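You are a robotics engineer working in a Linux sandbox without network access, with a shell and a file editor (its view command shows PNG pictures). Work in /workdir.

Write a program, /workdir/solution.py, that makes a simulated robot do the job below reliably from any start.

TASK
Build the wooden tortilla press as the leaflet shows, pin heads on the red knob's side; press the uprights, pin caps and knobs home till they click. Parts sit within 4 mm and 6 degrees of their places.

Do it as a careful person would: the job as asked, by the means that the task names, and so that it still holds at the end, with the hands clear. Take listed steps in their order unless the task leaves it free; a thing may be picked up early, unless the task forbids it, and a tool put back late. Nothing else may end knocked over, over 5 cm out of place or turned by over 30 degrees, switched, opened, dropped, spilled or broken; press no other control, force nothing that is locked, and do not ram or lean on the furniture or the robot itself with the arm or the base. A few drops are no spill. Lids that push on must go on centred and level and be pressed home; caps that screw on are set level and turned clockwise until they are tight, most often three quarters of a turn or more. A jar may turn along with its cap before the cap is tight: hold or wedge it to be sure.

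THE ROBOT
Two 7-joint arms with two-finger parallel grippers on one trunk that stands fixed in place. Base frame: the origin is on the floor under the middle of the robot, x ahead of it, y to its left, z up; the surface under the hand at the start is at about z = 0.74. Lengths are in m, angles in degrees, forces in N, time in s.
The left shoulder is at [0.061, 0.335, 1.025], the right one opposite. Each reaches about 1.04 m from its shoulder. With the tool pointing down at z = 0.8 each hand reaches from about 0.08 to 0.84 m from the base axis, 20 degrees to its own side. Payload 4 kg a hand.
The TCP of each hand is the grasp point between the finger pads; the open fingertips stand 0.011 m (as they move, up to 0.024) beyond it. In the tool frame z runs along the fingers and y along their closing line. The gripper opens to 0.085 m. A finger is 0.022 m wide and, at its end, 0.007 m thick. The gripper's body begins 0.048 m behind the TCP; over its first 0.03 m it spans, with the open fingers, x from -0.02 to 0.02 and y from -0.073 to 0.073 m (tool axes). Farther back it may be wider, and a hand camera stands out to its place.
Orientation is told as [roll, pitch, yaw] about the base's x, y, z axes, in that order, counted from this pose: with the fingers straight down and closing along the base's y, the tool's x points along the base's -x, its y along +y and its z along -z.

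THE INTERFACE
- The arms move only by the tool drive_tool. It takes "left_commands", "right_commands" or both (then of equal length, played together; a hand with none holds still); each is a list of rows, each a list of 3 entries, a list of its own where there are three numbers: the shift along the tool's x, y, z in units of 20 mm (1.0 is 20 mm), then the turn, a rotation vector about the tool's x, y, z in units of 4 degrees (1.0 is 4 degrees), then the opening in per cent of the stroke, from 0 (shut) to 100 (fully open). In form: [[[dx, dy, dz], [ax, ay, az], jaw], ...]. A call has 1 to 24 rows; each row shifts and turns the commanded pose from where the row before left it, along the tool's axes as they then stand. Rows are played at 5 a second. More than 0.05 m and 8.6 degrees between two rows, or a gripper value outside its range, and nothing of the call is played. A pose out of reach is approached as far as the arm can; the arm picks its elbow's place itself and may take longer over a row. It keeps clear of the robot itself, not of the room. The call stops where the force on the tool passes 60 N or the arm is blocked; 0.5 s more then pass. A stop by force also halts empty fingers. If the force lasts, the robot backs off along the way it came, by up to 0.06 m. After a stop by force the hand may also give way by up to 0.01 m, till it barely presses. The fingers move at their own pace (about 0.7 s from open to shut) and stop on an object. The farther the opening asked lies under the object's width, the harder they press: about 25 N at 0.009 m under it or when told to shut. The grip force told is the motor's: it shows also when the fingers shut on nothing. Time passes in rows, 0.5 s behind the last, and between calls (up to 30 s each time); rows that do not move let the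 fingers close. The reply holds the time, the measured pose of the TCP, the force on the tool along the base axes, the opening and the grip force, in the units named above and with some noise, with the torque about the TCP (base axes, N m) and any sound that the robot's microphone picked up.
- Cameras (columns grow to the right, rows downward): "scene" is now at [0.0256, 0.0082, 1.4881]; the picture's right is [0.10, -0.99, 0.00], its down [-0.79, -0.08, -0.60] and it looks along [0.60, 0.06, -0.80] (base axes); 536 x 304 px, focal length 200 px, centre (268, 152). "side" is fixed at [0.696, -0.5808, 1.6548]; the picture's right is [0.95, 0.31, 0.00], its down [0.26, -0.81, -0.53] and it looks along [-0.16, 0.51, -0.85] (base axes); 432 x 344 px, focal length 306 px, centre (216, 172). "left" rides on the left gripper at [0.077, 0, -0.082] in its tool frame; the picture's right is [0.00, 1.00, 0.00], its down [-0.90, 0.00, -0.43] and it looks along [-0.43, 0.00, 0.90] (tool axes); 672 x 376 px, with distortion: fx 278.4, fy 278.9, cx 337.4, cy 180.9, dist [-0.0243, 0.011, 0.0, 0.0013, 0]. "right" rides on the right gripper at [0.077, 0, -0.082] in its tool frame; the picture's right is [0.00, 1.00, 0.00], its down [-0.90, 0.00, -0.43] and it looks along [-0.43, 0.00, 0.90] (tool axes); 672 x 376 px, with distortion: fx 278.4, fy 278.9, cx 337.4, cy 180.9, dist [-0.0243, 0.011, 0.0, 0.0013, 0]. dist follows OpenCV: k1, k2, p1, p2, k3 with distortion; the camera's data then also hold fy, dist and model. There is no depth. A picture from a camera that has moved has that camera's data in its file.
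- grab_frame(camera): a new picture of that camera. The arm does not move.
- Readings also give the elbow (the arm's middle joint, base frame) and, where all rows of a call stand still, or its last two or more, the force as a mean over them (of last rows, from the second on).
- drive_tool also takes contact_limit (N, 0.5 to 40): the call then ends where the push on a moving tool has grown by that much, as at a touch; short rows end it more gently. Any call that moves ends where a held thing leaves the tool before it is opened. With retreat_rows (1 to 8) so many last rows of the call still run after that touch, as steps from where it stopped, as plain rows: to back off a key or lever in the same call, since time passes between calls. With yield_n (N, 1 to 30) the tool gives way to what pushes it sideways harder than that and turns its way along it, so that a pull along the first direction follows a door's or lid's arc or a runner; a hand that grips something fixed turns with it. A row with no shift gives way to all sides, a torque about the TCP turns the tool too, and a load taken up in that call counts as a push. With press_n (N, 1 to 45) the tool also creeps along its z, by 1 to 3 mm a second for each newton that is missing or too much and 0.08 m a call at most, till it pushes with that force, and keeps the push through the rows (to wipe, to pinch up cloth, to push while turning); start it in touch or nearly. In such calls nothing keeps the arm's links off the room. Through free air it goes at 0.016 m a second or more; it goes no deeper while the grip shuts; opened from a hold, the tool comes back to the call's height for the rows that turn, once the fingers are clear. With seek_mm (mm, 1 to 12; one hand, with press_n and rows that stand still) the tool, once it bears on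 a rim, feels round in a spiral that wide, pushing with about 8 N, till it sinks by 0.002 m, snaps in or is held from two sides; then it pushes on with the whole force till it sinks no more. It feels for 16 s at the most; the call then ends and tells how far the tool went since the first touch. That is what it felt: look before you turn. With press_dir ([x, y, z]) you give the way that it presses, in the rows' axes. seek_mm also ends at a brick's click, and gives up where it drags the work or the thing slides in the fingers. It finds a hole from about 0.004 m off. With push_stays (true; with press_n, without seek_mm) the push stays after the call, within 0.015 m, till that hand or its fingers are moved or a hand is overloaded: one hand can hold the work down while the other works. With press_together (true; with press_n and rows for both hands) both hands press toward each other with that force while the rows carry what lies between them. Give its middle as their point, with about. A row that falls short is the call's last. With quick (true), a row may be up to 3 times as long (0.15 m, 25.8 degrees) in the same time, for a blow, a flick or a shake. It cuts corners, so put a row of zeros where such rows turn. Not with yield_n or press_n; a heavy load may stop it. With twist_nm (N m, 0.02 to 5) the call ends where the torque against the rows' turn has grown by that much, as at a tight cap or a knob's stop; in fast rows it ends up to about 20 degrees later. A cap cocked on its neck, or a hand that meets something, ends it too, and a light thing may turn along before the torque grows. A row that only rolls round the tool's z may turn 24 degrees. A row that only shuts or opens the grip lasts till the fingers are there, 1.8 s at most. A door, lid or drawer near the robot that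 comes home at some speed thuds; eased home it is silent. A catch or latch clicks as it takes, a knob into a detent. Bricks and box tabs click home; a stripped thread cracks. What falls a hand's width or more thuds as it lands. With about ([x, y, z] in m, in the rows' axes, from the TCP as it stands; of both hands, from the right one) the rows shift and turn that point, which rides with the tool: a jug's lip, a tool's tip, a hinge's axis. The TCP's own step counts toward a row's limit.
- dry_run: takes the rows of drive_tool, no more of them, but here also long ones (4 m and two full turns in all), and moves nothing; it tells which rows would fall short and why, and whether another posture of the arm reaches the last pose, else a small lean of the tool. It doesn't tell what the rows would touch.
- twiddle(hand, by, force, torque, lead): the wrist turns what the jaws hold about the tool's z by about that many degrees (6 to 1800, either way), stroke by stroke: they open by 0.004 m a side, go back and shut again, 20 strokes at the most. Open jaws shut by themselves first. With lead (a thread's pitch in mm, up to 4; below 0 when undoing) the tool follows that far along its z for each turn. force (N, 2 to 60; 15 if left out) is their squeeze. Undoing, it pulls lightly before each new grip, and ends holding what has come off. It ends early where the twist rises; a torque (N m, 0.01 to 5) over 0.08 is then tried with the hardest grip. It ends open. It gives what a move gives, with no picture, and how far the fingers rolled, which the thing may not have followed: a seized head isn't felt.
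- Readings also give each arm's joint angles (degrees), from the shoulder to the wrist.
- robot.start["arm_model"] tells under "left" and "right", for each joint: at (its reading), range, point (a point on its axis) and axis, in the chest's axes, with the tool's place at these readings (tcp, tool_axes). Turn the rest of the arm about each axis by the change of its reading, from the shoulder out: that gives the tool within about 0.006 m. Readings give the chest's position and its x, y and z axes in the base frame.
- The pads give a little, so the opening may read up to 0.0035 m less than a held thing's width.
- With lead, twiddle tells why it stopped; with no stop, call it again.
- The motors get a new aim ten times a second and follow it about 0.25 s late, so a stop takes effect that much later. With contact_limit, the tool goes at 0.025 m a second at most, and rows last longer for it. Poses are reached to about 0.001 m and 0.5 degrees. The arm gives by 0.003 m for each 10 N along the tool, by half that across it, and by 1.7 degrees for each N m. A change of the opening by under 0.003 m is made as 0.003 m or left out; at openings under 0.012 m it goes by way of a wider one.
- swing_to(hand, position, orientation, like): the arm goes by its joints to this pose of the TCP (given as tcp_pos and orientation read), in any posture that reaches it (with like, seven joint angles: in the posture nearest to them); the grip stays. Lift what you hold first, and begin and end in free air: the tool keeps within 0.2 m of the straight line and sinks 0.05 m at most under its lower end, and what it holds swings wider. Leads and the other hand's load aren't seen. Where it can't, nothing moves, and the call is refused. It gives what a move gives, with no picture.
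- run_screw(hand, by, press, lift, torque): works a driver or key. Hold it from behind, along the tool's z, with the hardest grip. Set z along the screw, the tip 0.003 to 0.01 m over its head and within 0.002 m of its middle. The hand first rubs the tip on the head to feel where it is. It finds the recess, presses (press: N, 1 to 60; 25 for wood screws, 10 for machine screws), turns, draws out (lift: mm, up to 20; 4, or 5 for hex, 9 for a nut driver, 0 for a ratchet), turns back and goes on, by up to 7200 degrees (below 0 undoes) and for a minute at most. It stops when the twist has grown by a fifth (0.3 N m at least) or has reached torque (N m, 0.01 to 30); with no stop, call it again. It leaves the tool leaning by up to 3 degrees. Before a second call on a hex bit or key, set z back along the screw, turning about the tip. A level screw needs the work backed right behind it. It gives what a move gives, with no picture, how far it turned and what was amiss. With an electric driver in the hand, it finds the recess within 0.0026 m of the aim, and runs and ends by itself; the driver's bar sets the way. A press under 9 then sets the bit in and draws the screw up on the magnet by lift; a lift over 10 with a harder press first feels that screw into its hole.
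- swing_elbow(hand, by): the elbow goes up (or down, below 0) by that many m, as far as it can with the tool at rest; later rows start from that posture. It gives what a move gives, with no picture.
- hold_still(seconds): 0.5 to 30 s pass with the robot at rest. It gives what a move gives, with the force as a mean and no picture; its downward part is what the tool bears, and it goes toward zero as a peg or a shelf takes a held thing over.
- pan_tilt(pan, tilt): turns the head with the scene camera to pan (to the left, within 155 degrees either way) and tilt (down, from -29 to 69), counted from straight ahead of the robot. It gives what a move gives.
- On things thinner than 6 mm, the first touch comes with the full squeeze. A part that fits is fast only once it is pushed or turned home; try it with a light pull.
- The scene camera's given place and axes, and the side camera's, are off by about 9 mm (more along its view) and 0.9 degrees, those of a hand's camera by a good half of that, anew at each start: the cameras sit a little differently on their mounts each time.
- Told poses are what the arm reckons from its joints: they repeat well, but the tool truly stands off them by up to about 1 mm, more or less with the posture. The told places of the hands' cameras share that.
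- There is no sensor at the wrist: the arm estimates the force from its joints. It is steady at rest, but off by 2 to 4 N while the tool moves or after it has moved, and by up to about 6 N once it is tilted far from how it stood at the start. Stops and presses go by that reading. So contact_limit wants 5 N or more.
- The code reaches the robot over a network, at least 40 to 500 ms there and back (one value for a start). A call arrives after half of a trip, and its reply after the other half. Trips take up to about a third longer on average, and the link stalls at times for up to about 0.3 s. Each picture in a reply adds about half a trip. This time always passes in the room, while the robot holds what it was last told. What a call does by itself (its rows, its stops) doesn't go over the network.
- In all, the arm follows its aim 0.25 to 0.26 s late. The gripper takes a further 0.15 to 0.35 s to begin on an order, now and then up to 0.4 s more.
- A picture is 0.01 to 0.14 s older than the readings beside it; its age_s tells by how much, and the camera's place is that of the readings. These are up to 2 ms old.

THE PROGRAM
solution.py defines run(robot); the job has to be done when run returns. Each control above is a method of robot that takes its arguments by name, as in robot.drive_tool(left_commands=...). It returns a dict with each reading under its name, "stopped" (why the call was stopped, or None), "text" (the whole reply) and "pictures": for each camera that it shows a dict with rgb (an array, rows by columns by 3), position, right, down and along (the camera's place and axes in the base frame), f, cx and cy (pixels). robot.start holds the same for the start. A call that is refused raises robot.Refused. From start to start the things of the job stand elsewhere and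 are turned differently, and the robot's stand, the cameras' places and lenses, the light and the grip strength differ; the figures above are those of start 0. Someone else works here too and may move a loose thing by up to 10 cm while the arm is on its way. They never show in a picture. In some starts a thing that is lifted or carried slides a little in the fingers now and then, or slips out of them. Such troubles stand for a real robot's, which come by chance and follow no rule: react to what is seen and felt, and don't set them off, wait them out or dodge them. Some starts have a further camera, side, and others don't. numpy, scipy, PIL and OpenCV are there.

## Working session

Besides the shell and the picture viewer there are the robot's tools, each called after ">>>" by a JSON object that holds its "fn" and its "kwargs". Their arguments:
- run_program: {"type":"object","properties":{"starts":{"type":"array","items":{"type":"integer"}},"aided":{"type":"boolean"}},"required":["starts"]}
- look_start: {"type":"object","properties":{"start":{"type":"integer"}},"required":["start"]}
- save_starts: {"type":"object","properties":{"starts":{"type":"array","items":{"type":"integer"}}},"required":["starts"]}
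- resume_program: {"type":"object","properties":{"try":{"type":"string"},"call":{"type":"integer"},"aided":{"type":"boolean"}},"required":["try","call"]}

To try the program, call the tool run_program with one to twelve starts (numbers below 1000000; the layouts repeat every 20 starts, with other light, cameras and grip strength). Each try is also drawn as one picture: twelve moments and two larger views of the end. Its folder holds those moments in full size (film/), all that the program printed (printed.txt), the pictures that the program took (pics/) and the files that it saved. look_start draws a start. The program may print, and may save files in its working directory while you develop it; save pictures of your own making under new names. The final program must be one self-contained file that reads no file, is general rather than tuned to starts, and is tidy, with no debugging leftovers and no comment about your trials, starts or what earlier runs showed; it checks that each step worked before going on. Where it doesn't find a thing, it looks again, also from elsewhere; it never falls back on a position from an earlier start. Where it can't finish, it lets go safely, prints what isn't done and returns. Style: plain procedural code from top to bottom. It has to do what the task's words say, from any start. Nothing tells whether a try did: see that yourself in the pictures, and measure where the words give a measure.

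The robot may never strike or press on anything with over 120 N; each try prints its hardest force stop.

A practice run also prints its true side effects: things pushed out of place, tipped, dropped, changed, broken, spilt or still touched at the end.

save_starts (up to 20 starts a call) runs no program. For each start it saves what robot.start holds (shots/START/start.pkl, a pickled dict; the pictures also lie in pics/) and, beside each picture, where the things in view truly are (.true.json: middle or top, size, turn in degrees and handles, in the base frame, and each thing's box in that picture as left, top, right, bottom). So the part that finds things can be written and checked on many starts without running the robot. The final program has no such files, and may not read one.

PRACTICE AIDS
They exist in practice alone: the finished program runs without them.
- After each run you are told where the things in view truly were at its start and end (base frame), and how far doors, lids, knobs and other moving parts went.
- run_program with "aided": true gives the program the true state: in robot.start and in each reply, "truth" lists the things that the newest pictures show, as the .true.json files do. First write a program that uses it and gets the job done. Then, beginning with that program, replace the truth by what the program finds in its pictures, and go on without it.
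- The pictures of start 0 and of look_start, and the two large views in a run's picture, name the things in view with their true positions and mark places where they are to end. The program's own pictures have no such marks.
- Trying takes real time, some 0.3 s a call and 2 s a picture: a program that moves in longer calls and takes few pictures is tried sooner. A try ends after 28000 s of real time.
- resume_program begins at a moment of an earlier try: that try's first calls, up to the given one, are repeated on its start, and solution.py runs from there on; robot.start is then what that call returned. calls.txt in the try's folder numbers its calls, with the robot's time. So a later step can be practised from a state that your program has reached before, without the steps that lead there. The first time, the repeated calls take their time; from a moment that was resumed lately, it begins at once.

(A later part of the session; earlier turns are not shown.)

View /workdir/pics/a.png

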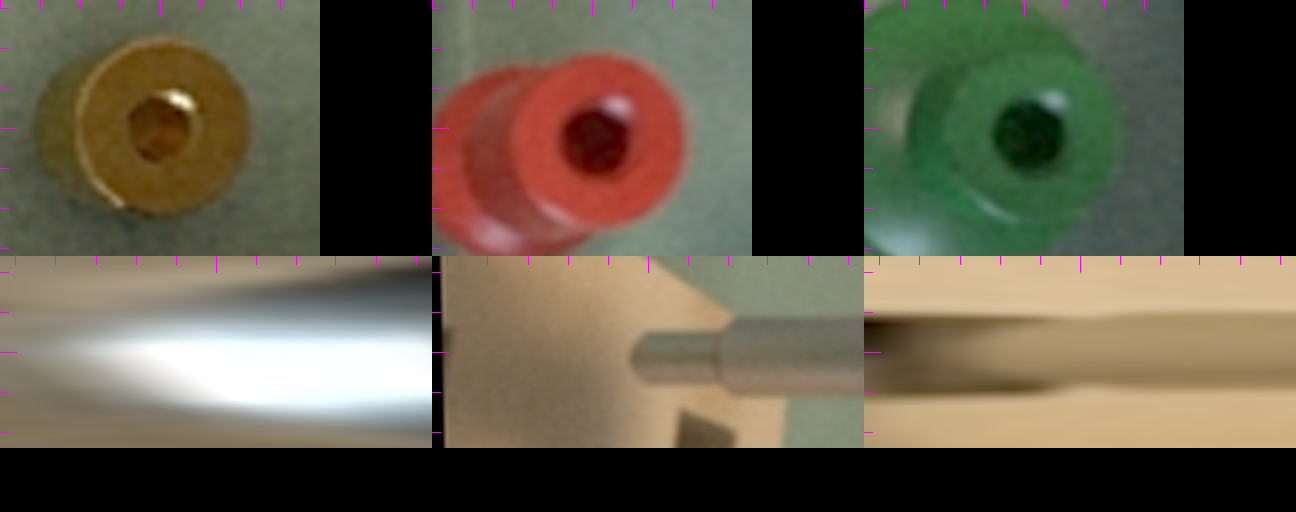

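```bash
cd /workdir && cat p1_geom.py p2_fit.py
```

```text
"""Builds the wooden tortilla press in the order of its leaflet.

Every part has a small model of convex solids. Colour finds the parts in the hand cameras'
pictures, the models' edges place them exactly, and a height map of the table tells which
grasps and paths are free. Poses are 4 x 4 matrices in the base frame; lengths are in m.
"""
import cv2
import numpy as np
from scipy.spatial import ConvexHull
from scipy.spatial.transform import Rotation

HANDS = ("left", "right")
OTHER = {"left": "right", "right": "left"}
EX, EY, EZ = np.eye(3)
STROKE = 0.085
TOOL_DOWN = np.diag([-1.0, 1.0, -1.0])


# ---------------------------------------------------------------- poses

def unit(v):
    return v / np.maximum(np.linalg.norm(v, axis=-1, keepdims=True), 1e-12)


def frame(rotation=None, at=(0, 0, 0)):
    pose = np.eye(4)
    pose[:3, 3] = at
    if rotation is not None:
        pose[:3, :3] = rotation
    return pose


def shift(x, y, z):
    return frame(at=(x, y, z))


def turn(axis, degrees):
    return frame(Rotation.from_rotvec(np.radians(degrees) * unit(np.asarray(axis, float))).as_matrix())


def moved(pose, by):
    return frame(at=by) @ pose


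def inv(pose):
    return np.linalg.inv(pose)


def carry(pose, points):
    return points @ pose[:3, :3].T + pose[:3, 3]


def rotvec(rotation):
    return Rotation.from_matrix(rotation).as_rotvec()


def apart(a, b):
    """Distance (m) and angle (degrees) between two poses."""
    return np.linalg.norm(a[:3, 3] - b[:3, 3]), np.degrees(np.linalg.norm(rotvec(a[:3, :3].T @ b[:3, :3])))


def twisted(pose, twist, about):
    rotation = Rotation.from_rotvec(twist[3:]).as_matrix()
    return frame(rotation, about + twist[:3] - rotation @ about) @ pose


# ---------------------------------------------------------------- shapes

def box(x, y, z):
    return np.array([[a, b, c] for a in x for b in y for c in z], float)


def circle(radius, count=24):
    angles = np.arange(count) * 2 * np.pi / count
    return radius * np.column_stack([np.cos(angles), np.sin(angles)])


def lathe(*profile):
    """Points of a body turned about z, from (radius, z) pairs."""
    return np.vstack([np.column_stack([circle(r), np.full(24, z)]) for r, z in profile])


def slab(half, outline):
    """Points of an outline in (y, z), drawn out along x."""
    return np.array([[x, y, z] for x in (-half, half) for y, z in outline])


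def solid(points):
    hull = ConvexHull(points)
    edges = []
    for i, neighbours in enumerate(hull.neighbors):
        for k, j in enumerate(neighbours):
            if j > i and hull.equations[i, :3] @ hull.equations[j, :3] < 0.9999:
                a, b = points[np.delete(hull.simplices[i], k)]
                edges.append([a, b, hull.equations[i, :3], hull.equations[j, :3]])
    corners = points[hull.vertices]
    middle = (corners.min(0) + corners.max(0)) / 2
    return {"planes": np.unique(np.round(hull.equations, 6), axis=0), "corners": corners, "edges": edges,
            "faces": points[hull.simplices], "middle": middle,
            "radius": np.linalg.norm(corners - middle, axis=1).max()}


def mark(loop, normal):
    """Edges of an outline that lies in a face, such as the rim of a hole."""
    return [[a, b, normal, normal] for a, b in zip(loop, np.roll(loop, 1, axis=0))]


def slot(x, y, half=(0.0063, 0.0123)):
    return mark(np.array([[x + a * half[0], y + b * half[1], 0] for a, b in ((-1, -1), (1, -1), (1, 1), (-1, 1))]), EZ)


def bore(half, y, z):
    rim = circle(SINK_RADIUS, 16) + (y, z)
    return [e for s in (-1, 1) for e in mark(np.column_stack([np.full(16, s * half), rim]), s * EX)]


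def skin(solids, spacing):
    """Points spread over the surface of the solids."""
    points = []
    for body in solids:
        for face in body["faces"]:
            a, b, c = np.roll(face, -np.argmin([np.linalg.norm(face[i - 1] - face[i - 2]) for i in range(3)]), axis=0)
            s = np.linspace(0, 1, int(max(np.linalg.norm(b - a), np.linalg.norm(c - a)) / spacing * 1.5) + 2)
            t = np.linspace(0, 1, int(np.linalg.norm(c - b) / spacing * 1.5) + 2)
            points.append((a + s[:, None, None] * (b - a + t[None, :, None] * (c - b))).reshape(-1, 3))
    points = np.vstack(points)
    cells = np.round(points / spacing)
    order = np.argsort(-np.abs(points - points.mean(0)).sum(1))
    kept = points[order][np.unique(cells[order], axis=0, return_index=True)[1]]
    return np.vstack([kept] + [body["corners"] for body in solids])


def model(colour, bodies, marks=(), spacing=0.002):
    """A part: its solids, and sample points along every edge that a picture may show."""
    solids = [solid(points) for points in bodies]
    samples = []
    for a, b, n1, n2 in [e for body in solids for e in body["edges"]] + list(marks):
        length = np.linalg.norm(b - a)
        count = max(1, int(round(length / (spacing if length > 0.03 else 0.002))))
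        samples += [[a + (b - a) * (k + 0.5) / count, (b - a) / length, n1, n2] for k in range(count)]
    at, along, n1, n2 = np.array(samples).transpose(1, 0, 2)
    bend = (n1 * n2).sum(1)
    corners = np.vstack([body["corners"] for body in solids])
    return {"colour": colour, "solids": solids, "corners": corners, "at": at, "along": along, "n1": n1, "n2": n2,
            "sharp": (bend < 0.6) | (bend > 0.99999), "middle": (corners.min(0) + corners.max(0)) / 2,
            "size": np.ptp(corners, axis=0)}


# ---------------------------------------------------------------- the kit

SINK_RADIUS = 0.0062
TENON = 0.018
CHEEK_X, POST_X, SLOT_Y = 0.034, 0.022, 0.110
CHEEK_HOLE, POST_HOLE = 0.020, 0.060
BASE_THICK, BLOCK_THICK, BOARD_THICK = 0.032, 0.028, 0.006
PLATE_PEG = np.array([0.057, -0.0575, 0.020])
LEVER_PEG = np.array([0.0, 0.228, 0.013])
PEG_HEIGHT = 0.012
PIN_HEAD = 0.014
PIN_SHAFT = {"long pin": 0.099, "short pin": 0.075}
CAP_HEIGHT = 0.016
SOCKET_X, SOCKET_Y = (-0.085, -0.028, 0.028, 0.085), 0.07


def upright(hole):
    arch = [(-0.018, 0), (0.018, 0)] + [(y, hole + z) for y, z in circle(0.018) if z > -1e-9]
    tenon = box((-0.006, 0.006), (-0.012, 0.012), (-TENON, 0.002))
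    return model("dark", [slab(0.009, arch), tenon], bore(0.009, 0, hole))


def stud(colour, height, *more):
    """A pin's head or its cap: a short cylinder with a flat, chamfered end."""
    end = (0.0095, height)
    return model(colour, [lathe((0.011, 0), (0.011, height - 0.0019), end), *more], mark(lathe(end), EZ))


def pin(shaft):
    return stud("steel", PIN_HEAD, lathe((0.005, 0.001), (0.005, -shaft + 0.005), (0.003, -shaft)))


def knob(colour, *head):
    return model(colour, [lathe((0.011, 0), (0.011, head[0][1] + 0.001)), lathe(*head)])


def peg(at):
    return lathe((0.004, -0.001), (0.004, PEG_HEIGHT)) + at


MODELS = {
    "base": model("wood", [box((-0.09, 0.09), (-0.14, 0.14), (-BASE_THICK, 0))],
                  [e for s in (-1, 1) for e in slot(s * CHEEK_X, SLOT_Y) + slot(s * POST_X, -SLOT_Y)], 0.005),
    "plate": model("wood", [box((-0.085, 0.085), (-0.085, 0.085), (0, 0.020)),
                            box((-0.012, 0.012), (-0.070, 0.074), (0.019, 0.047)),
                            slab(0.024, [(0.0665, 0.004), (0.0665, 0.036)] + list(circle(0.016) + (SLOT_Y, CHEEK_HOLE))),
                            peg(PLATE_PEG)], bore(0.024, SLOT_Y, CHEEK_HOLE), 0.004),
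    "lever": model("wood", [slab(0.012, [(0.250, -0.013), (0.250, 0.013)] + list(circle(0.013))), peg(LEVER_PEG)],
                   bore(0.012, 0, 0), 0.004),
    "cheek": upright(CHEEK_HOLE),
    "post": upright(POST_HOLE),
    "long pin": pin(PIN_SHAFT["long pin"]),
    "short pin": pin(PIN_SHAFT["short pin"]),
    "cap": stud("brass", CAP_HEIGHT),
    "red knob": knob("red", (0.0114, 0.015), (0.0138, 0.020), (0.0137, 0.022), (0.0124, 0.025), (0.0085, 0.0278)),
    "green knob": knob("green", (0.018, 0.0175), (0.021, 0.0212), (0.021, 0.0255), (0.0197, 0.030), (0.0105, 0.0358)),
    "block": model("pale", [box((-0.115, 0.115), (-0.105, 0.105), (-BLOCK_THICK, 0))],
                   [e for x in SOCKET_X for e in slot(x, SOCKET_Y, (0.0067, 0.0127))], 0.005),
    "board": model("white", [box((-0.135, 0.135), (-0.15, 0.15), (-BOARD_THICK, 0))], (), 0.008),
    "leaflet": model("white", [slab(0.21, [(0, 0), (0.135, 0.265), (0.193, 0)])], (), 0.01),
}


def kind(name):
    return name.rstrip(" 12")


def shape(name):
    return MODELS[kind(name)]


# ---------------------------------------------------------------- the gripper

def tip_reach(gap):
    """How far the fingertips stand beyond the TCP at this opening."""
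    return np.sqrt(0.0572 ** 2 - (gap / 2 - 0.0052) ** 2) - 0.0328


def finger_bodies(gap):
    half, tip, share = gap / 2, tip_reach(gap), gap / STROKE
    knuckle = (0.056 + 0.012 * share ** 0.8, -0.062 - 0.026 * share)
    links = [(half + 0.001, tip - 0.040), (half + 0.014, tip - 0.039), (half + 0.032, tip - 0.043),
             (half + 0.033, tip - 0.053), (0.006, -0.078), (0.035, -0.097)] + list(circle(0.007, 6) + knuckle)
    one = [box((-0.011, 0.011), (half, half + 0.007), (tip - 0.0375, tip)),
           slab(0.008, [(half + 0.006, tip - 0.004), (half + 0.012, tip - 0.006), (half + 0.014, tip - 0.040),
                        (half + 0.006, tip - 0.040)]),
           slab(0.0195, links)]
    return [points * (1, side, 1) for points in one for side in (1, -1)]


HAND_BODIES = [slab(0.0195, [(-0.02, -0.047), (0.02, -0.047), (-0.042, -0.08), (0.042, -0.08), (-0.04, -0.1), (0.04, -0.1)]),
               lathe((0.039, -0.096), (0.039, -0.16)),
               lathe((0.041, -0.16), (0.046, -0.35)),
               box((-0.058, -0.03), (-0.019, 0.019), (-0.12, -0.082)),
               np.array([[x, y, z] for y in (-0.016, 0.016) for x, z in
                         ((0.066, -0.094), (0.091, -0.082), (0.102, -0.105), (0.077, -0.118), (0.036, -0.126))]),
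               box((0.03, 0.088), (-0.046, 0.046), (-0.171, -0.142))]


# ---------------------------------------------------------------- pictures and edge fitting

CAMERA_AXES = np.array([[0, 1, 0], [-0.9026, 0, -0.4305], [-0.4305, 0, 0.9026]]).T
MOUNT = {hand: frame(CAMERA_AXES, (0.077, 0, -0.0811)) for hand in HANDS}
VIEW_SWAY = 0.0002
WIDE = 12       # pixels; edges that may be farther off than this are matched all together


def make_view(hand, picture, tools, gaps):
    """A picture without lens distortion, with the places of both hands when it was taken."""
    lens = np.array([[picture["f"], 0, picture["cx"]], [0, picture.get("fy", picture["f"]), picture["cy"]], [0, 0, 1]])
    height, width = picture["rgb"].shape[:2]
    maps = cv2.initUndistortRectifyMap(lens, np.array(picture.get("dist", np.zeros(5)), float), None, lens,
                                       (width, height), cv2.CV_32FC1)
    rgb = cv2.remap(np.asarray(picture["rgb"], np.float32), *maps, cv2.INTER_CUBIC, borderMode=cv2.BORDER_REPLICATE)
    rgb = np.clip(rgb, 0, 255)
    red, green, blue = np.moveaxis(cv2.GaussianBlur(rgb, (0, 0), 0.6), 2, 0) + 15
    tones = np.dstack([np.sqrt((red + 2 * green + blue) / 400) * 2, 1.5 * np.log(red / green), 0.7 * np.log(blue / green)])
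    return {"hand": hand, "lens": lens, "rgb": rgb, "tones": tones, "tools": tools, "gaps": gaps}


def camera(view):
    return view["tools"][view["hand"]] @ MOUNT[view["hand"]]


def project(view, points):
    """Pixels of points in the base frame, and the points in the camera's frame."""
    local = carry(inv(camera(view)), points)
    return (local / np.maximum(local[..., 2:], 0.005)) @ view["lens"][:2].T, local


def inside(view, pixels, border):
    height, width = view["rgb"].shape[:2]
    return ((pixels > border) & (pixels < (width - 1 - border, height - 1 - border))).all(-1)


def hand_solids(view):
    if "hands" not in view:
        view["hands"] = [(view["tools"][hand], solid(points)) for hand in HANDS
                         for points in finger_bodies(view["gaps"][hand]) + HAND_BODIES[:1 if hand == view["hand"] else None]]
    return view["hands"]


def hidden(points, eye, bodies, grow):
    """Which points lie behind one of the placed solids, when these are grown by so much."""
    result = np.zeros(len(points), bool)
    rays = unit(points - eye)
    for pose, body in bodies:
        towards = carry(pose, body["middle"]) - eye
        near = np.flatnonzero(~result & (towards @ towards - (rays @ towards) ** 2 < (body["radius"] + abs(grow)) ** 2))
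        if len(near):
            normals = body["planes"][:, :3] @ pose[:3, :3].T
            offsets = body["planes"][:, 3] - normals @ pose[:3, 3] - grow
            here, there = points[near] @ normals.T + offsets, eye @ normals.T + offsets
            cut = here / np.where(np.abs(here - there) < 1e-12, 1e-12, here - there)
            enter = np.where(here > 0, np.where(there > 0, np.inf, cut), 0).max(1)
            result[near] = enter < np.where((there > 0) & (here <= 0), cut, 1).min(1)
    return result


def placed_solids(poses, names):
    return [(poses[name], body) for name in names for body in shape(name)["solids"]]


def visible_edges(view, name, poses):
    """Indices of the part's edge samples that the view shows."""
    part, eye = shape(name), camera(view)[:3, 3]
    towards = unit(carry(inv(poses[name]), eye) - part["at"])
    one, two = (part["n1"] * towards).sum(1), (part["n2"] * towards).sum(1)
    outline, across = one * two < 0, np.abs((part["along"] * towards).sum(1)) < 0.93
    index = np.flatnonzero(across & (outline | (part["sharp"] & (np.minimum(one, two) > 0.2))))
    points = carry(poses[name], part["at"][index])
    pixels, local = project(view, points)
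    keep = inside(view, pixels, 5) & (local[:, 2] > 0.03)
    index, points = index[keep], points[keep]
    keep = ~hidden(points, eye, placed_solids(poses, [n for n in poses if n != "leaflet" or n == name]), -0.0003)
    index, points = index[keep], points[keep]
    return index[~hidden(points, eye, hand_solids(view), 0.0012)]


def match_edges(view, points, along, reach):
    """Looks across each edge for the picture's edge: its offset in pixels, its strength, and
    how that offset changes as the point moves."""
    pixels, local = project(view, points)
    tangent = unit(project(view, points + 0.0005 * along)[0] - pixels)
    normal = tangent @ [[0, 1], [-1, 0]]
    steps = np.arange(-reach - 1.5, reach + 1.51, 0.5)
    profile = 0
    for side in (-1, 0, 1):
        spots = pixels[:, None] + steps[:, None] * normal[:, None] + side * tangent[:, None]
        profile = profile + cv2.remap(view["tones"], spots.astype(np.float32), None, cv2.INTER_LINEAR,
                                      borderMode=cv2.BORDER_REPLICATE) / 3
    slope = np.linalg.norm(profile[:, 4:] + profile[:, 3:-1] - profile[:, 1:-3] - profile[:, :-4], axis=2) / 3
    steps, before, here, after = steps[3:-3], slope[:, :-2], slope[:, 1:-1], slope[:, 2:]
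    peaks = np.where((here >= before) & (here > after), here, 0)
    likely = np.exp(-(steps / reach) ** 2)
    if reach > WIDE:
        shifts = normal @ np.vstack([circle(radius, 6 * radius + 1) for radius in range(reach)]).T
        votes = np.take_along_axis(np.minimum(here, 0.12), np.round(2 * (shifts - steps[0])).astype(int), 1).sum(0)
        likely = np.exp(-((steps - shifts[:, votes.argmax(), None]) / 2.5) ** 2)
    best = np.arange(len(points)), np.argmax(peaks * likely, axis=1)
    fine = 0.25 * (before - after)[best] / np.minimum((before - 2 * here + after)[best], -1e-6)
    scaled = normal * np.diag(view["lens"])[:2] / local[:, 2:]
    change = np.column_stack([scaled, -(scaled * local[:, :2]).sum(1) / local[:, 2]]) @ camera(view)[:3, :3].T
    return steps[best[1]] + np.clip(fine, -0.5, 0.5), peaks[best], change


def freedom(shifts, degrees, axes=np.eye(3)):
    """The twists that a fit may use, each as large as its expected error."""
    twists = np.zeros((6, 6))
    twists[:3, :3], twists[3:, 3:] = axes * shifts, axes * np.radians(degrees)
    return twists


def fit(views, poses, groups, reaches=(5, 4, 3, 2, 2, 1.5), mounts=None):
    """Moves each group of parts, given as (names, freedom), until its edges lie on those of the
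    pictures. With mounts (a freedom), the cameras' seats on the hands are corrected too.
    Returns the new poses and, for each group, how many edge points were found and how many sought."""
    poses = dict(poses)
    size = 6 * len(groups) + 12 + 3 * len(views)
    total, shown = np.zeros(size), {}
    for step, reach in enumerate(reaches):
        system, pull = np.eye(size), -total
        found = np.zeros((len(groups), 2))
        pivots = [carry(poses[names[0]], shape(names[0])["middle"]) for names, _ in groups]
        for v, view in enumerate(views):
            lens_pose = camera(view)
            seat, sway = 6 * (len(groups) + HANDS.index(view["hand"])), 6 * len(groups) + 12 + 3 * v
            for g, (names, free) in enumerate(groups):
                for name in names:
                    if step % 2 == 0:
                        shown[v, name] = visible_edges(view, name, poses)
                    index = shown[v, name]
                    if len(index) == 0:
                        continue
                    points = carry(poses[name], shape(name)["at"][index])
                    offset, strength, change = match_edges(view, points, shape(name)["along"][index] @ poses[name][:3, :3].T, reach)
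                    rows = np.zeros((len(index), size))
                    rows[:, 6 * g:6 * g + 6] = np.hstack([change, np.cross(points - pivots[g], change)]) @ free
                    if mounts is not None:
                        local = change @ lens_pose[:3, :3]
                        rows[:, seat:seat + 6] = -np.hstack([local, np.cross(carry(inv(lens_pose), points), local)]) @ mounts
                    rows[:, sway:sway + 3] = change * VIEW_SWAY
                    offset = offset - rows[:, sway:sway + 3] @ total[sway:sway + 3]
                    weight = np.clip((strength - 0.015) / 0.06, 0, 1) / (1 + (offset / (0.3 * reach)) ** 2) / reach ** 2
                    system += rows.T @ (rows * weight[:, None])
                    pull = pull + rows.T @ (weight * offset)
                    found[g] += np.sum((strength > 0.03) & (np.abs(offset) < 1)), len(index)
        change = np.linalg.solve(system, pull)
        total += change
        for g, (names, free) in enumerate(groups):
            for name in names:
                poses[name] = twisted(poses[name], free @ change[6 * g:6 * g + 6], pivots[g])
        for k, hand in enumerate(HANDS if mounts is not None else ()):
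            seat = 6 * (len(groups) + k)
            MOUNT[hand] = MOUNT[hand] @ twisted(np.eye(4), mounts @ change[seat:seat + 6], np.zeros(3))
    return poses, found
```

```bash
cd /workdir && cat p3_find.py p5_b_see.py
```

```text
# ---------------------------------------------------------------- finding parts

# Shades of each material, as middle and spread of log(r / g), log(r * b / g ** 2) and log(g),
# all counted from the table's own green.
SHADES = {
    "table": [((0.01, 0.01, -0.1), (0.035, 0.035, 0.35)), ((0.07, 0.12, 0.2), (0.025, 0.04, 0.15))],
    "wood": [((0.52, 0.34, -0.45), (0.06, 0.07, 0.3)), ((0.36, 0.40, 0.0), (0.06, 0.045, 0.2))],
    "dark": [((0.45, 0.38, -1.0), (0.06, 0.06, 0.22)), ((0.36, 0.38, -0.7), (0.05, 0.04, 0.15))],
    "pale": [((0.31, 0.17, 0.05), (0.04, 0.04, 0.25))],
    "white": [((0.16, 0.28, 0.3), (0.035, 0.03, 0.22))],
    "brass": [((0.44, -0.32, -0.3), (0.07, 0.12, 0.35)), ((0.2, -0.05, 0.5), (0.07, 0.1, 0.17))],
    "steel": [((0.19, 0.29, -0.1), (0.04, 0.04, 0.4))],
    "red": [((1.1, 1.08, -0.8), (0.17, 0.16, 0.4))],
    "green": [((-0.52, -0.92, -0.15), (0.12, 0.2, 0.35))],
}
MATERIALS = list(SHADES)
SEARCH_CORNER, SEARCH_SIZE = np.array([0.15, -0.75]), np.array([0.95, 1.55])
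SOCKETS = [shift(x, SOCKET_Y, 0) for x in SOCKET_X]
PIN_HOLES = [shift(x, -0.005, -0.022) for x in SOCKET_X[2:]]
RESTING = {"cheek": (turn(EY, 90), turn(EX, 90), np.eye(4)), "post": (turn(EY, 90), turn(EX, 90), np.eye(4)),
           "cap": (np.eye(4), turn(EX, 90), turn(EX, 180)),
           "red knob": (np.eye(4), turn(EX, 78), turn(EX, 180)), "green knob": (np.eye(4), turn(EX, 65), turn(EX, 180)),
           "long pin": (turn(EX, 86),), "short pin": (turn(EX, 85),)}
ROUND = ("cap", "red knob", "green knob", "long pin", "short pin")
FLOORED = ("base", "block", "board", "leaflet")
GREEN = {}      # hand: the table's colour as its camera last saw it


def likeness(view):
    """For each material, how well each pixel suits it, from 0 to 1."""
    if "likeness" not in view:
        logs = np.log(cv2.GaussianBlur(view["rgb"], (0, 0), 0.8) + 8)
        tint = np.dstack([logs[..., 0] - logs[..., 1], logs[..., 0] + logs[..., 2] - 2 * logs[..., 1], logs[..., 1]])
        green = tint[(tint[..., 0] < -0.05) & (tint[..., 0] > -0.35) & (tint[..., 1] < -0.12) & (tint[..., 2] > 3.9)]
        if len(green) > 0.06 * tint[..., 0].size or view["hand"] not in GREEN:
            GREEN[view["hand"]] = np.median(green, axis=0) if len(green) else np.median(tint, axis=(0, 1))
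        tint -= GREEN[view["hand"]]
        off = [np.min([(((tint - np.float32(middle)) / np.float32(spread)) ** 2).sum(2) for middle, spread in shades], axis=0)
               for shades in SHADES.values()]
        view["likeness"] = (1 / (1 + (np.array(off) / 10) ** 2)).astype(np.float16)
    return view["likeness"]


def paint(canvas, view, corners, value):
    pixels, local = project(view, corners)
    if local[:, 2].max() > 0.02:
        cv2.fillConvexPoly(canvas, cv2.convexHull(np.clip(pixels, -9999, 9999).round().astype(np.int32)), value)


def expected(view, poses, level=9.0):
    """The material that each pixel should show, as far as things are known; -1 where it tells nothing,
    as on the hands and on things above the level."""
    canvas = np.full(view["rgb"].shape[:2], -1 if "outline" in TABLE else 0, np.int16)
    if "outline" in TABLE:
        outline = TABLE["outline"]
        rim = np.linspace(outline, np.roll(outline, 1, axis=0), 30).reshape(-1, 3)
        ahead = project(view, rim)[1][:, 2] > 0.03
        if ahead.any():
            paint(canvas, view, rim[ahead], 0)
    for height, name in sorted((carry(pose, shape(n)["middle"])[2] * (n != "leaflet"), n) for n, pose in poses.items()):
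        value = -1 if name == "leaflet" or height > level else MATERIALS.index(shape(name)["colour"])
        for body in shape(name)["solids"]:
            paint(canvas, view, carry(poses[name], body["corners"]), value)
    for pose, body in hand_solids(view):
        paint(canvas, view, carry(pose, body["corners"]), -1)
    return canvas


def evidence(view, colour, poses, level=9.0):
    """For each pixel, how much better the colour explains it than what is known; and whether it tells at all."""
    known, like = expected(view, poses, level), likeness(view)
    lead = like[MATERIALS.index(colour)].astype(np.float32) - np.take_along_axis(like, np.maximum(known, 0)[None], 0)[0]
    return np.dstack([lead * (known >= 0), known >= 0]).astype(np.float32)


def from_above(views, maps, corner, cells, cell, levels):
    """The mean of the views' maps over a level grid, taken at each of the heights."""
    total = 0
    for view, image in zip(views, maps):
        lens = view["lens"] @ inv(camera(view))[:3]
        for z in levels:
            warp = lens @ [[0, cell, corner[0]], [cell, 0, corner[1]], [0, 0, z], [0, 0, 1]]
            ahead = warp[2, 0] * np.arange(cells[1]) + warp[2, 1] * np.arange(cells[0])[:, None] + warp[2, 2] > 0.03
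            total = total + ahead[..., None] * cv2.warpPerspective(image, warp, (cells[1], cells[0]),
                                                                   flags=cv2.INTER_LINEAR | cv2.WARP_INVERSE_MAP)
    return total[..., 0] / (total[..., 1] + 0.3 * len(levels))


def find_table(views):
    """Notes the outline of the green top."""
    TABLE.pop("outline", None)
    maps = [np.dstack([likeness(view)[0] * (expected(view, {}) == 0), expected(view, {}) == 0]).astype(np.float32) for view in views]
    green = from_above(views, maps, SEARCH_CORNER, (SEARCH_SIZE / 0.004).astype(int), 0.004, [TABLE["z"]]) > 0.4
    green = cv2.morphologyEx(green.astype(np.uint8), cv2.MORPH_OPEN, np.ones((5, 5)))
    hull = cv2.convexHull(np.argwhere(green).astype(np.int32))[:, 0] * 0.004 + SEARCH_CORNER
    TABLE["outline"] = np.column_stack([hull, np.full(len(hull), TABLE["z"])])


def footprint(name, pose, cell):
    """A template of what the part covers from above, about its middle, with a rim that counts against it."""
    half = int(np.linalg.norm(shape(name)["size"]) / 2 / cell) + 4
    mask = np.zeros((2 * half + 1, 2 * half + 1), np.uint8)
    for body in shape(name)["solids"]:
        cells = ((body["corners"] - shape(name)["middle"]) @ pose[:2, :3].T / cell + half)[:, ::-1]
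        cv2.fillConvexPoly(mask, cv2.convexHull((cells * 16).round().astype(np.int32)), 1, shift=4)
    return (1.3 * mask - 0.3 * cv2.dilate(mask, np.ones((5, 5)))).astype(np.float32) / mask.sum()


def patches(views, maps, zone):
    """The boxes around the largest spots where the colour shows, within the zone."""
    cells = np.ceil((zone[1] - zone[0]) / 0.005).astype(int)
    lead = np.max([from_above(views, maps, zone[0], cells, 0.005, [TABLE["z"] + z]) for z in (0.012, 0.04)], axis=0)
    spots = (cv2.blur(lead.astype(np.float32), (2, 2)) > 0.17).astype(np.uint8)
    count, labels, boxes, _ = cv2.connectedComponentsWithStats(cv2.dilate(spots, np.ones((9, 9))))
    weights = np.bincount(labels.ravel(), (spots * lead).ravel(), count)
    return [zone[0] + 0.005 * np.array([[i, j], [i + rows, j + columns]])
            for j, i, columns, rows, _ in boxes[1:][np.argsort(-weights[1:])[:4]]]


def guesses(name, views, maps, top, zone, count):
    """Poses in which the part would rest on something and cover the most of its colour."""
    part, found = shape(name), []
    cell = 0.005 if part["size"][:2].min() > 0.1 else 0.0025
    for corner, far in [zone] if name in FLOORED else patches(views, maps, zone):
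        cells = np.ceil((far - corner) / cell).astype(int)
        spots = corner + cell * np.indices(cells).transpose(1, 2, 0)
        support = cv2.medianBlur(height_at(top, spots), 5)
        for rest in RESTING.get(kind(name), [np.eye(4)]):
            corners = (part["corners"] - part["middle"]) @ rest[:3, :3].T
            under, height = -corners[:, 2].min(), np.ptp(corners[:, 2])
            plain = kind(name) in ROUND and abs(rest[2, 2]) > 0.99
            yaws = np.linspace(0, 360, 1 if plain else 2 * int(np.clip(np.ptp(corners[:, :2]) * 200, 12, 45)), endpoint=False)
            yaws = yaws[np.abs(yaws - 270) < 45] if name == "leaflet" else yaws
            turned = [turn(EZ, yaw) @ rest for yaw in yaws]
            for level in TABLE["z"] + np.array([0.002, 0.03, 0.06]):
                carried = np.abs(support - level) < 0.015
                if not carried.any():
                    continue
                shares = np.array([0.0] if name == "leaflet" else [0.3] if name == "plate" else [0.3, 0.6, 0.9])
                lead = from_above(views, maps, corner, cells, cell, level + height * shares).astype(np.float32)
                scores = carried * np.array([cv2.filter2D(lead, -1, footprint(name, pose, cell), borderType=cv2.BORDER_CONSTANT)
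                                             for pose in turned])
                for _ in range(count):
                    k, i, j = np.unravel_index(scores.argmax(), scores.shape)
                    place = frame(at=np.append(spots[i, j], support[i, j] + under))
                    found.append((scores[k, i, j] * np.sqrt(np.prod(np.ptp(corners[:, :2], axis=0))),
                                  place @ turned[k] @ frame(at=-part["middle"])))
                    scores[np.abs((yaws - yaws[k] + 180) % 360 - 180) < 22, max(i - 4, 0):i + 5, max(j - 4, 0):j + 5] = 0
    found.sort(key=lambda f: -f[0])
    return [pose for score, pose in found[:2 * count] if score > 0.3 * max(found[0][0], 0.002)]


def seats(name, poses):
    """Poses in which the part would stand in the socket block."""
    if "block" not in poses:
        return []
    if name in PIN_SHAFT:
        return [poses["block"] @ hole @ shift(0, 0, PIN_SHAFT[name]) for hole in PIN_HOLES]
    return [poses["block"] @ socket for socket in SOCKETS] if kind(name) in ("cheek", "post") else []


def coverage(name, pose, views, maps):
    """The mean evidence for the part's colour inside its outline."""
    total = np.zeros(2)
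    for view, image in zip(views, maps):
        mask = np.zeros(image.shape[:2], np.uint8)
        for body in shape(name)["solids"]:
            paint(mask, view, carry(pose, body["corners"]), 1)
        total += image[mask > 0].sum(0)
    return total[0] / (total[1] + 30)


def slack(name, pose):
    """How far a part that was found by its colour may yet have to move."""
    if name == "lever":
        return freedom((0.004, 0.005, 0.002), (1, 5, 2), pose[:3, :3])
    if name in FLOORED:
        return freedom((0.005, 0.005, 0), (0, 0, 3)) * (4 if name == "leaflet" else 1)
    if name == "plate":
        return freedom((0.005, 0.005, 0.001), (0.3, 0.3, 3))
    return freedom((0.004, 0.004, 0.001), (1.5, 1.5, 8))


def with_riders(name, pose):
    """The part's pose, and for the base those of all that is built on it."""
    return {name: pose, **{rider: pose @ seat for rider, seat in BUILT.items() if name == "base"}}


def judge(name, pose, views, maps, poses, reaches, free=None, trust=0.4):
    """Fits the part from this pose on; returns how well it then suits the pictures, its name and the pose.
    The trust is what its edges count for where its colour says nothing either way."""
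    group = with_riders(name, pose)
    fitted, ((hits, count),) = fit(views, {**poses, **group}, [(list(group), slack(name, pose) if free is None else free)], reaches)
    quality = hits / max(count, 1) * hits / (hits + 10)
    if name != "leaflet" and shape(name)["colour"] != "steel":    # the leaflet is printed, and steel mirrors what is around it
        quality *= np.clip(trust + 2 * coverage(name, fitted[name], views, maps), 0, 1)
    return quality, name, fitted[name]


def search(names, views, poses, zone, reaches=(5, 4, 3, 2, 1.5, 1.5), count=8):
    """The best find of any one of the named parts within the zone: its quality, name and pose."""
    finds, top = [(0, None, None)], heights({} if names[0] in FLOORED else poses)
    for name in {kind(n): n for n in names[::-1]}.values():
        maps = [evidence(view, shape(name)["colour"], poses) for view in views]
        finds += [judge(name, pose, views, maps, poses, reaches) for pose in seats(name, poses)]
        if name not in PIN_SHAFT or max(find[0] for find in finds) < 0.6:
            for pose in guesses(name, views, maps, top, zone, count):
                quality, _, pose = judge(name, pose, views, maps, poses, reaches)
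                finds.append((quality * (0.75 if shape(name)["colour"] != "dark" and pose[2, 2] < 0.9 else 1), name, pose))
    return max(finds, key=lambda find: find[0])


def refit(name, views, poses, starts, free=None):
    """The quality and the pose of the part's best fit from any of these poses on."""
    others = {n: pose for n, pose in poses.items() if n not in with_riders(name, starts[0])}
    maps = [evidence(view, shape(name)["colour"], others, carry(starts[0], shape(name)["middle"])[2] + 0.002) for view in views]
    fits = [judge(name, pose, views, maps, others, reaches, free, 0.8)
            for pose in starts for reaches in ((4, 3, 2, 1.5, 1.5), (10, 7, 5, 3, 2, 1.5, 1.5))]
    return max(fits, key=lambda f: f[0])[::2]


def look_alikes(name, pose):
    """The pose, and those that the part's outline can hardly be told from."""
    middle = shape(name)["middle"] * (1, 1, 0)
    return [pose @ frame(at=middle) @ turn(EZ, yaw) @ frame(at=-middle) @ turn(EY, roll)
            for yaw in (0, 180) for roll in ((0, 90, -90) if name == "lever" else (0,))]


# ---------------------------------------------------------------- keeping track of things

SURVEY = {"left": ((0.55, 0.40), (0.64, 0.14), (0.45, 0.22)), "right": ((0.46, -0.08), (0.66, -0.14), (0.54, -0.36))}
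OVERHEAD = frame(np.array([[0, -1, 0], [-1, 0, 0], [0, 0, -1.0]]).T)
WHOLE_TABLE = np.array([SEARCH_CORNER, SEARCH_CORNER + SEARCH_SIZE])
SMALL_PARTS = (["cheek 1", "cheek 2", "post 1", "post 2"], ["long pin", "short pin"], ["cap 1", "cap 2"],
               ["red knob"], ["green knob"])
SEEN = 0.45     # the least quality of a fit that is believed
ON_TABLE = freedom((0.003, 0.003, 0.0003), (0, 0, 4))
ON_BASE = freedom((0.003, 0.003, 0.0007), (0, 0, 1.5))
FINE = freedom((0.001, 0.001, 0.0005), (0, 0, 0.3))
SEATED = freedom((0.002, 0.002, 0.001), (0.3, 0.3, 1.5))


def middle_of(name):
    return carry(PARTS[name], shape(name)["middle"])


def steadied(name, pose):
    """The pose of a loose part, let down on what it lies on, where it nearly is so: exactly level, or for a round
    part on its side, tipped till it lies lowest."""
    up, middle = np.abs(pose[2, :3]).argmax(), carry(pose, shape(name)["middle"])
    if name in BUILT or name in ("lever", "leaflet") or not (abs(pose[2, up]) > 0.997 or lies_round(name, pose)):
        return pose
    top = heights({n: p for n, p in PARTS.items() if name not in FLOORED and n != name and middle_of(n)[2] < middle[2]})
    if lies_round(name, pose):
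        tips = np.radians(np.arange(-6, 6.1, 0.25))[:, None] * unit(np.cross(EZ, pose[:3, 2]))
        tries = np.array([twisted(pose, np.append(np.zeros(3), tip), middle) for tip in tips])
        sinks = headroom(cv2.erode(top, np.ones((5, 5))), tries, shape(name)["corners"])
        pose, sink = tries[sinks.argmax()], sinks.max()
    else:
        pose = twisted(pose, np.append(np.zeros(3), np.cross(pose[:3, up] / pose[2, up], EZ)), middle)
        sink = carry(pose, shape(name)["corners"])[:, 2].min() - height_at(top, middle)
    return moved(pose, -sink * EZ) if abs(sink) < 0.004 else pose


def note(name, pose):
    PARTS.update(with_riders(name, pose))
    if name in BUILT:
        BUILT[name] = inv(PARTS["base"]) @ pose


def confirm(name, views, starts=None, free=None, least=SEEN):
    """Corrects the part's pose from the views; tells whether it is there at all."""
    quality, pose = refit(name, views, world(), starts or [PARTS[name]], free)
    least *= 0.75 if name in PIN_SHAFT else 1   # steel shows its edges faintly
    dbg("confirm", name, quality, (np.array(apart(PARTS[name], pose)) * (1000, 1)).round(1))
    if quality > least:
        note(name, pose if free is not None else steadied(name, pose))
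    return quality > least


def stand_back(hand):
    """Parks an empty hand; a full one waits where it took its load."""
    if hand in HELD:
        go(hand, [NOW[hand + " lifted"]])
    else:
        park(hand)


def survey(offset):
    """Pictures of the whole table from above."""
    views = []
    for hand in [hand for hand in HANDS if hand not in HELD]:
        stand_back(OTHER[hand])
        set_jaws(hand, STROKE)
        for x, y in SURVEY[hand] + SURVEY[OTHER[hand]] * (OTHER[hand] in HELD):
            if go(hand, [shift(x + offset, y - offset, TABLE["z"] + 0.41) @ OVERHEAD @ inv(MOUNT[hand])]):
                views.append(snap(hand))
    return views


def collect(names, views, zone, least, **options):
    """Finds as many of the named parts as the views show well enough."""
    names = [name for name in names if name not in world()]
    while names:
        quality, name, pose = search(names, views, world(), zone, **options)
        if quality < least:
            break
        dbg("found", name, quality)
        note(name, steadied(name, pose))
        names.remove(name)
        if name in ("base", "block", "lever"):
            confirm(name, views, look_alikes(name, pose), least=least)


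def work_zone():
    """The table without the end where other people's things lie."""
    zone = WHOLE_TABLE.copy()
    if "board" in PARTS:
        zone[1, 1] = PARTS["board"][1, 3] + 0.22
    return zone


def find_large(views):
    """Finds the base and the block, by one camera at a time, since the two may not agree yet."""
    for least in (0.5, 0.2):
        for own in filter(None, ([view for view in views if view["hand"] == hand] for hand in HANDS[::-1])):
            for name in ("base", "block"):
                collect([name], own, WHOLE_TABLE, least, reaches=(16, 10, 6, 4, 3, 2), count=2)
    need("base" in PARTS, "the base isn't found")


def find_rest(views):
    for name in ("board", "plate", "lever"):
        collect([name], views, work_zone(), 0.25, count=3)
    for names in SMALL_PARTS:
        collect(names, views, work_zone(), 0.35)


def find_leaflet(views):
    """It stands behind the base, in the way of the arms."""
    zone = PARTS["base"][:2, 3] + np.array([(0.15, -0.25), (0.55, 0.25)])
    collect(["leaflet"], views, zone, 0.01, reaches=(14, 12, 10, 8, 6, 4, 3, 2), count=4)


def calibrate(views):
    """Corrects the cameras' seats on the hands together with the poses of the base and the block."""
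    names = [name for name in ("base", "block") if name in PARTS]
    for reaches in [(24, 20, 16, 13, 8, 5, 3), (13, 13, 6, 4, 3, 2), (3, 2, 2, 1.5, 1.5, 1.5)]:
        groups = [([name], freedom((0.004, 0.004, 0), (0, 0, 1))) for name in names]
        PARTS.update(fit(views, PARTS, groups, reaches, freedom((0.004,) * 3, (0.6,) * 3))[0])


def get_bearings(offset):
    """Surveys the table, calibrates both cameras on the base and finds every part."""
    views = survey(offset)
    PARTS.clear()
    find_table(views)
    find_large(views)
    calibrate(views)
    find_leaflet(views)
    find_rest(views)
    near = []
    for hand in HANDS[::-1]:
        park(OTHER[hand])
        side = ARM[hand]["side"]
        for x, y in ((0.8, 0), (0.1, -0.8 * side), (-0.3, 0.2 * side), (0.4, 0.6 * side)):
            near += filter(None, [look(hand, middle_of("base"), 0.25, unit(np.array([x, y, -1.0])))])
    calibrate(views + near)
    for name in [name for name in PARTS if name not in ("base", "block")]:
        del PARTS[name]
    for name in list(PARTS):
        confirm(name, views + near, look_alikes(name, PARTS[name]))
    find_leaflet(views + near)
    find_rest(views)
    need(all(refit("base", [view], PARTS, [PARTS["base"]], freedom((0.001,) * 3, (0, 0, 0.3)))[0] > SEEN for view in near),
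         "the base isn't where it was")


def take_stock(offset):
    """Looks over the whole table again, and searches for all that isn't where it was."""
    views = survey(offset)
    were = dict(PARTS)
    if "base" in PARTS and not confirm("base", views, least=0.6):
        for name in with_riders("base", PARTS["base"]):
            del PARTS[name]
    for name in [name for name in PARTS if name not in ("base", "leaflet") and name not in BUILT]:
        if not confirm(name, views, least=0.4 if name == "board" else 0.55):
            del PARTS[name]
    find_large(views)
    for name in [name for name in BUILT if name not in HOME]:
        if not confirm(name, views, [PARTS[name], were.get(name, PARTS[name])], SEATED, 0.35):
            del PARTS[name], BUILT[name]
    find_rest(views)
```

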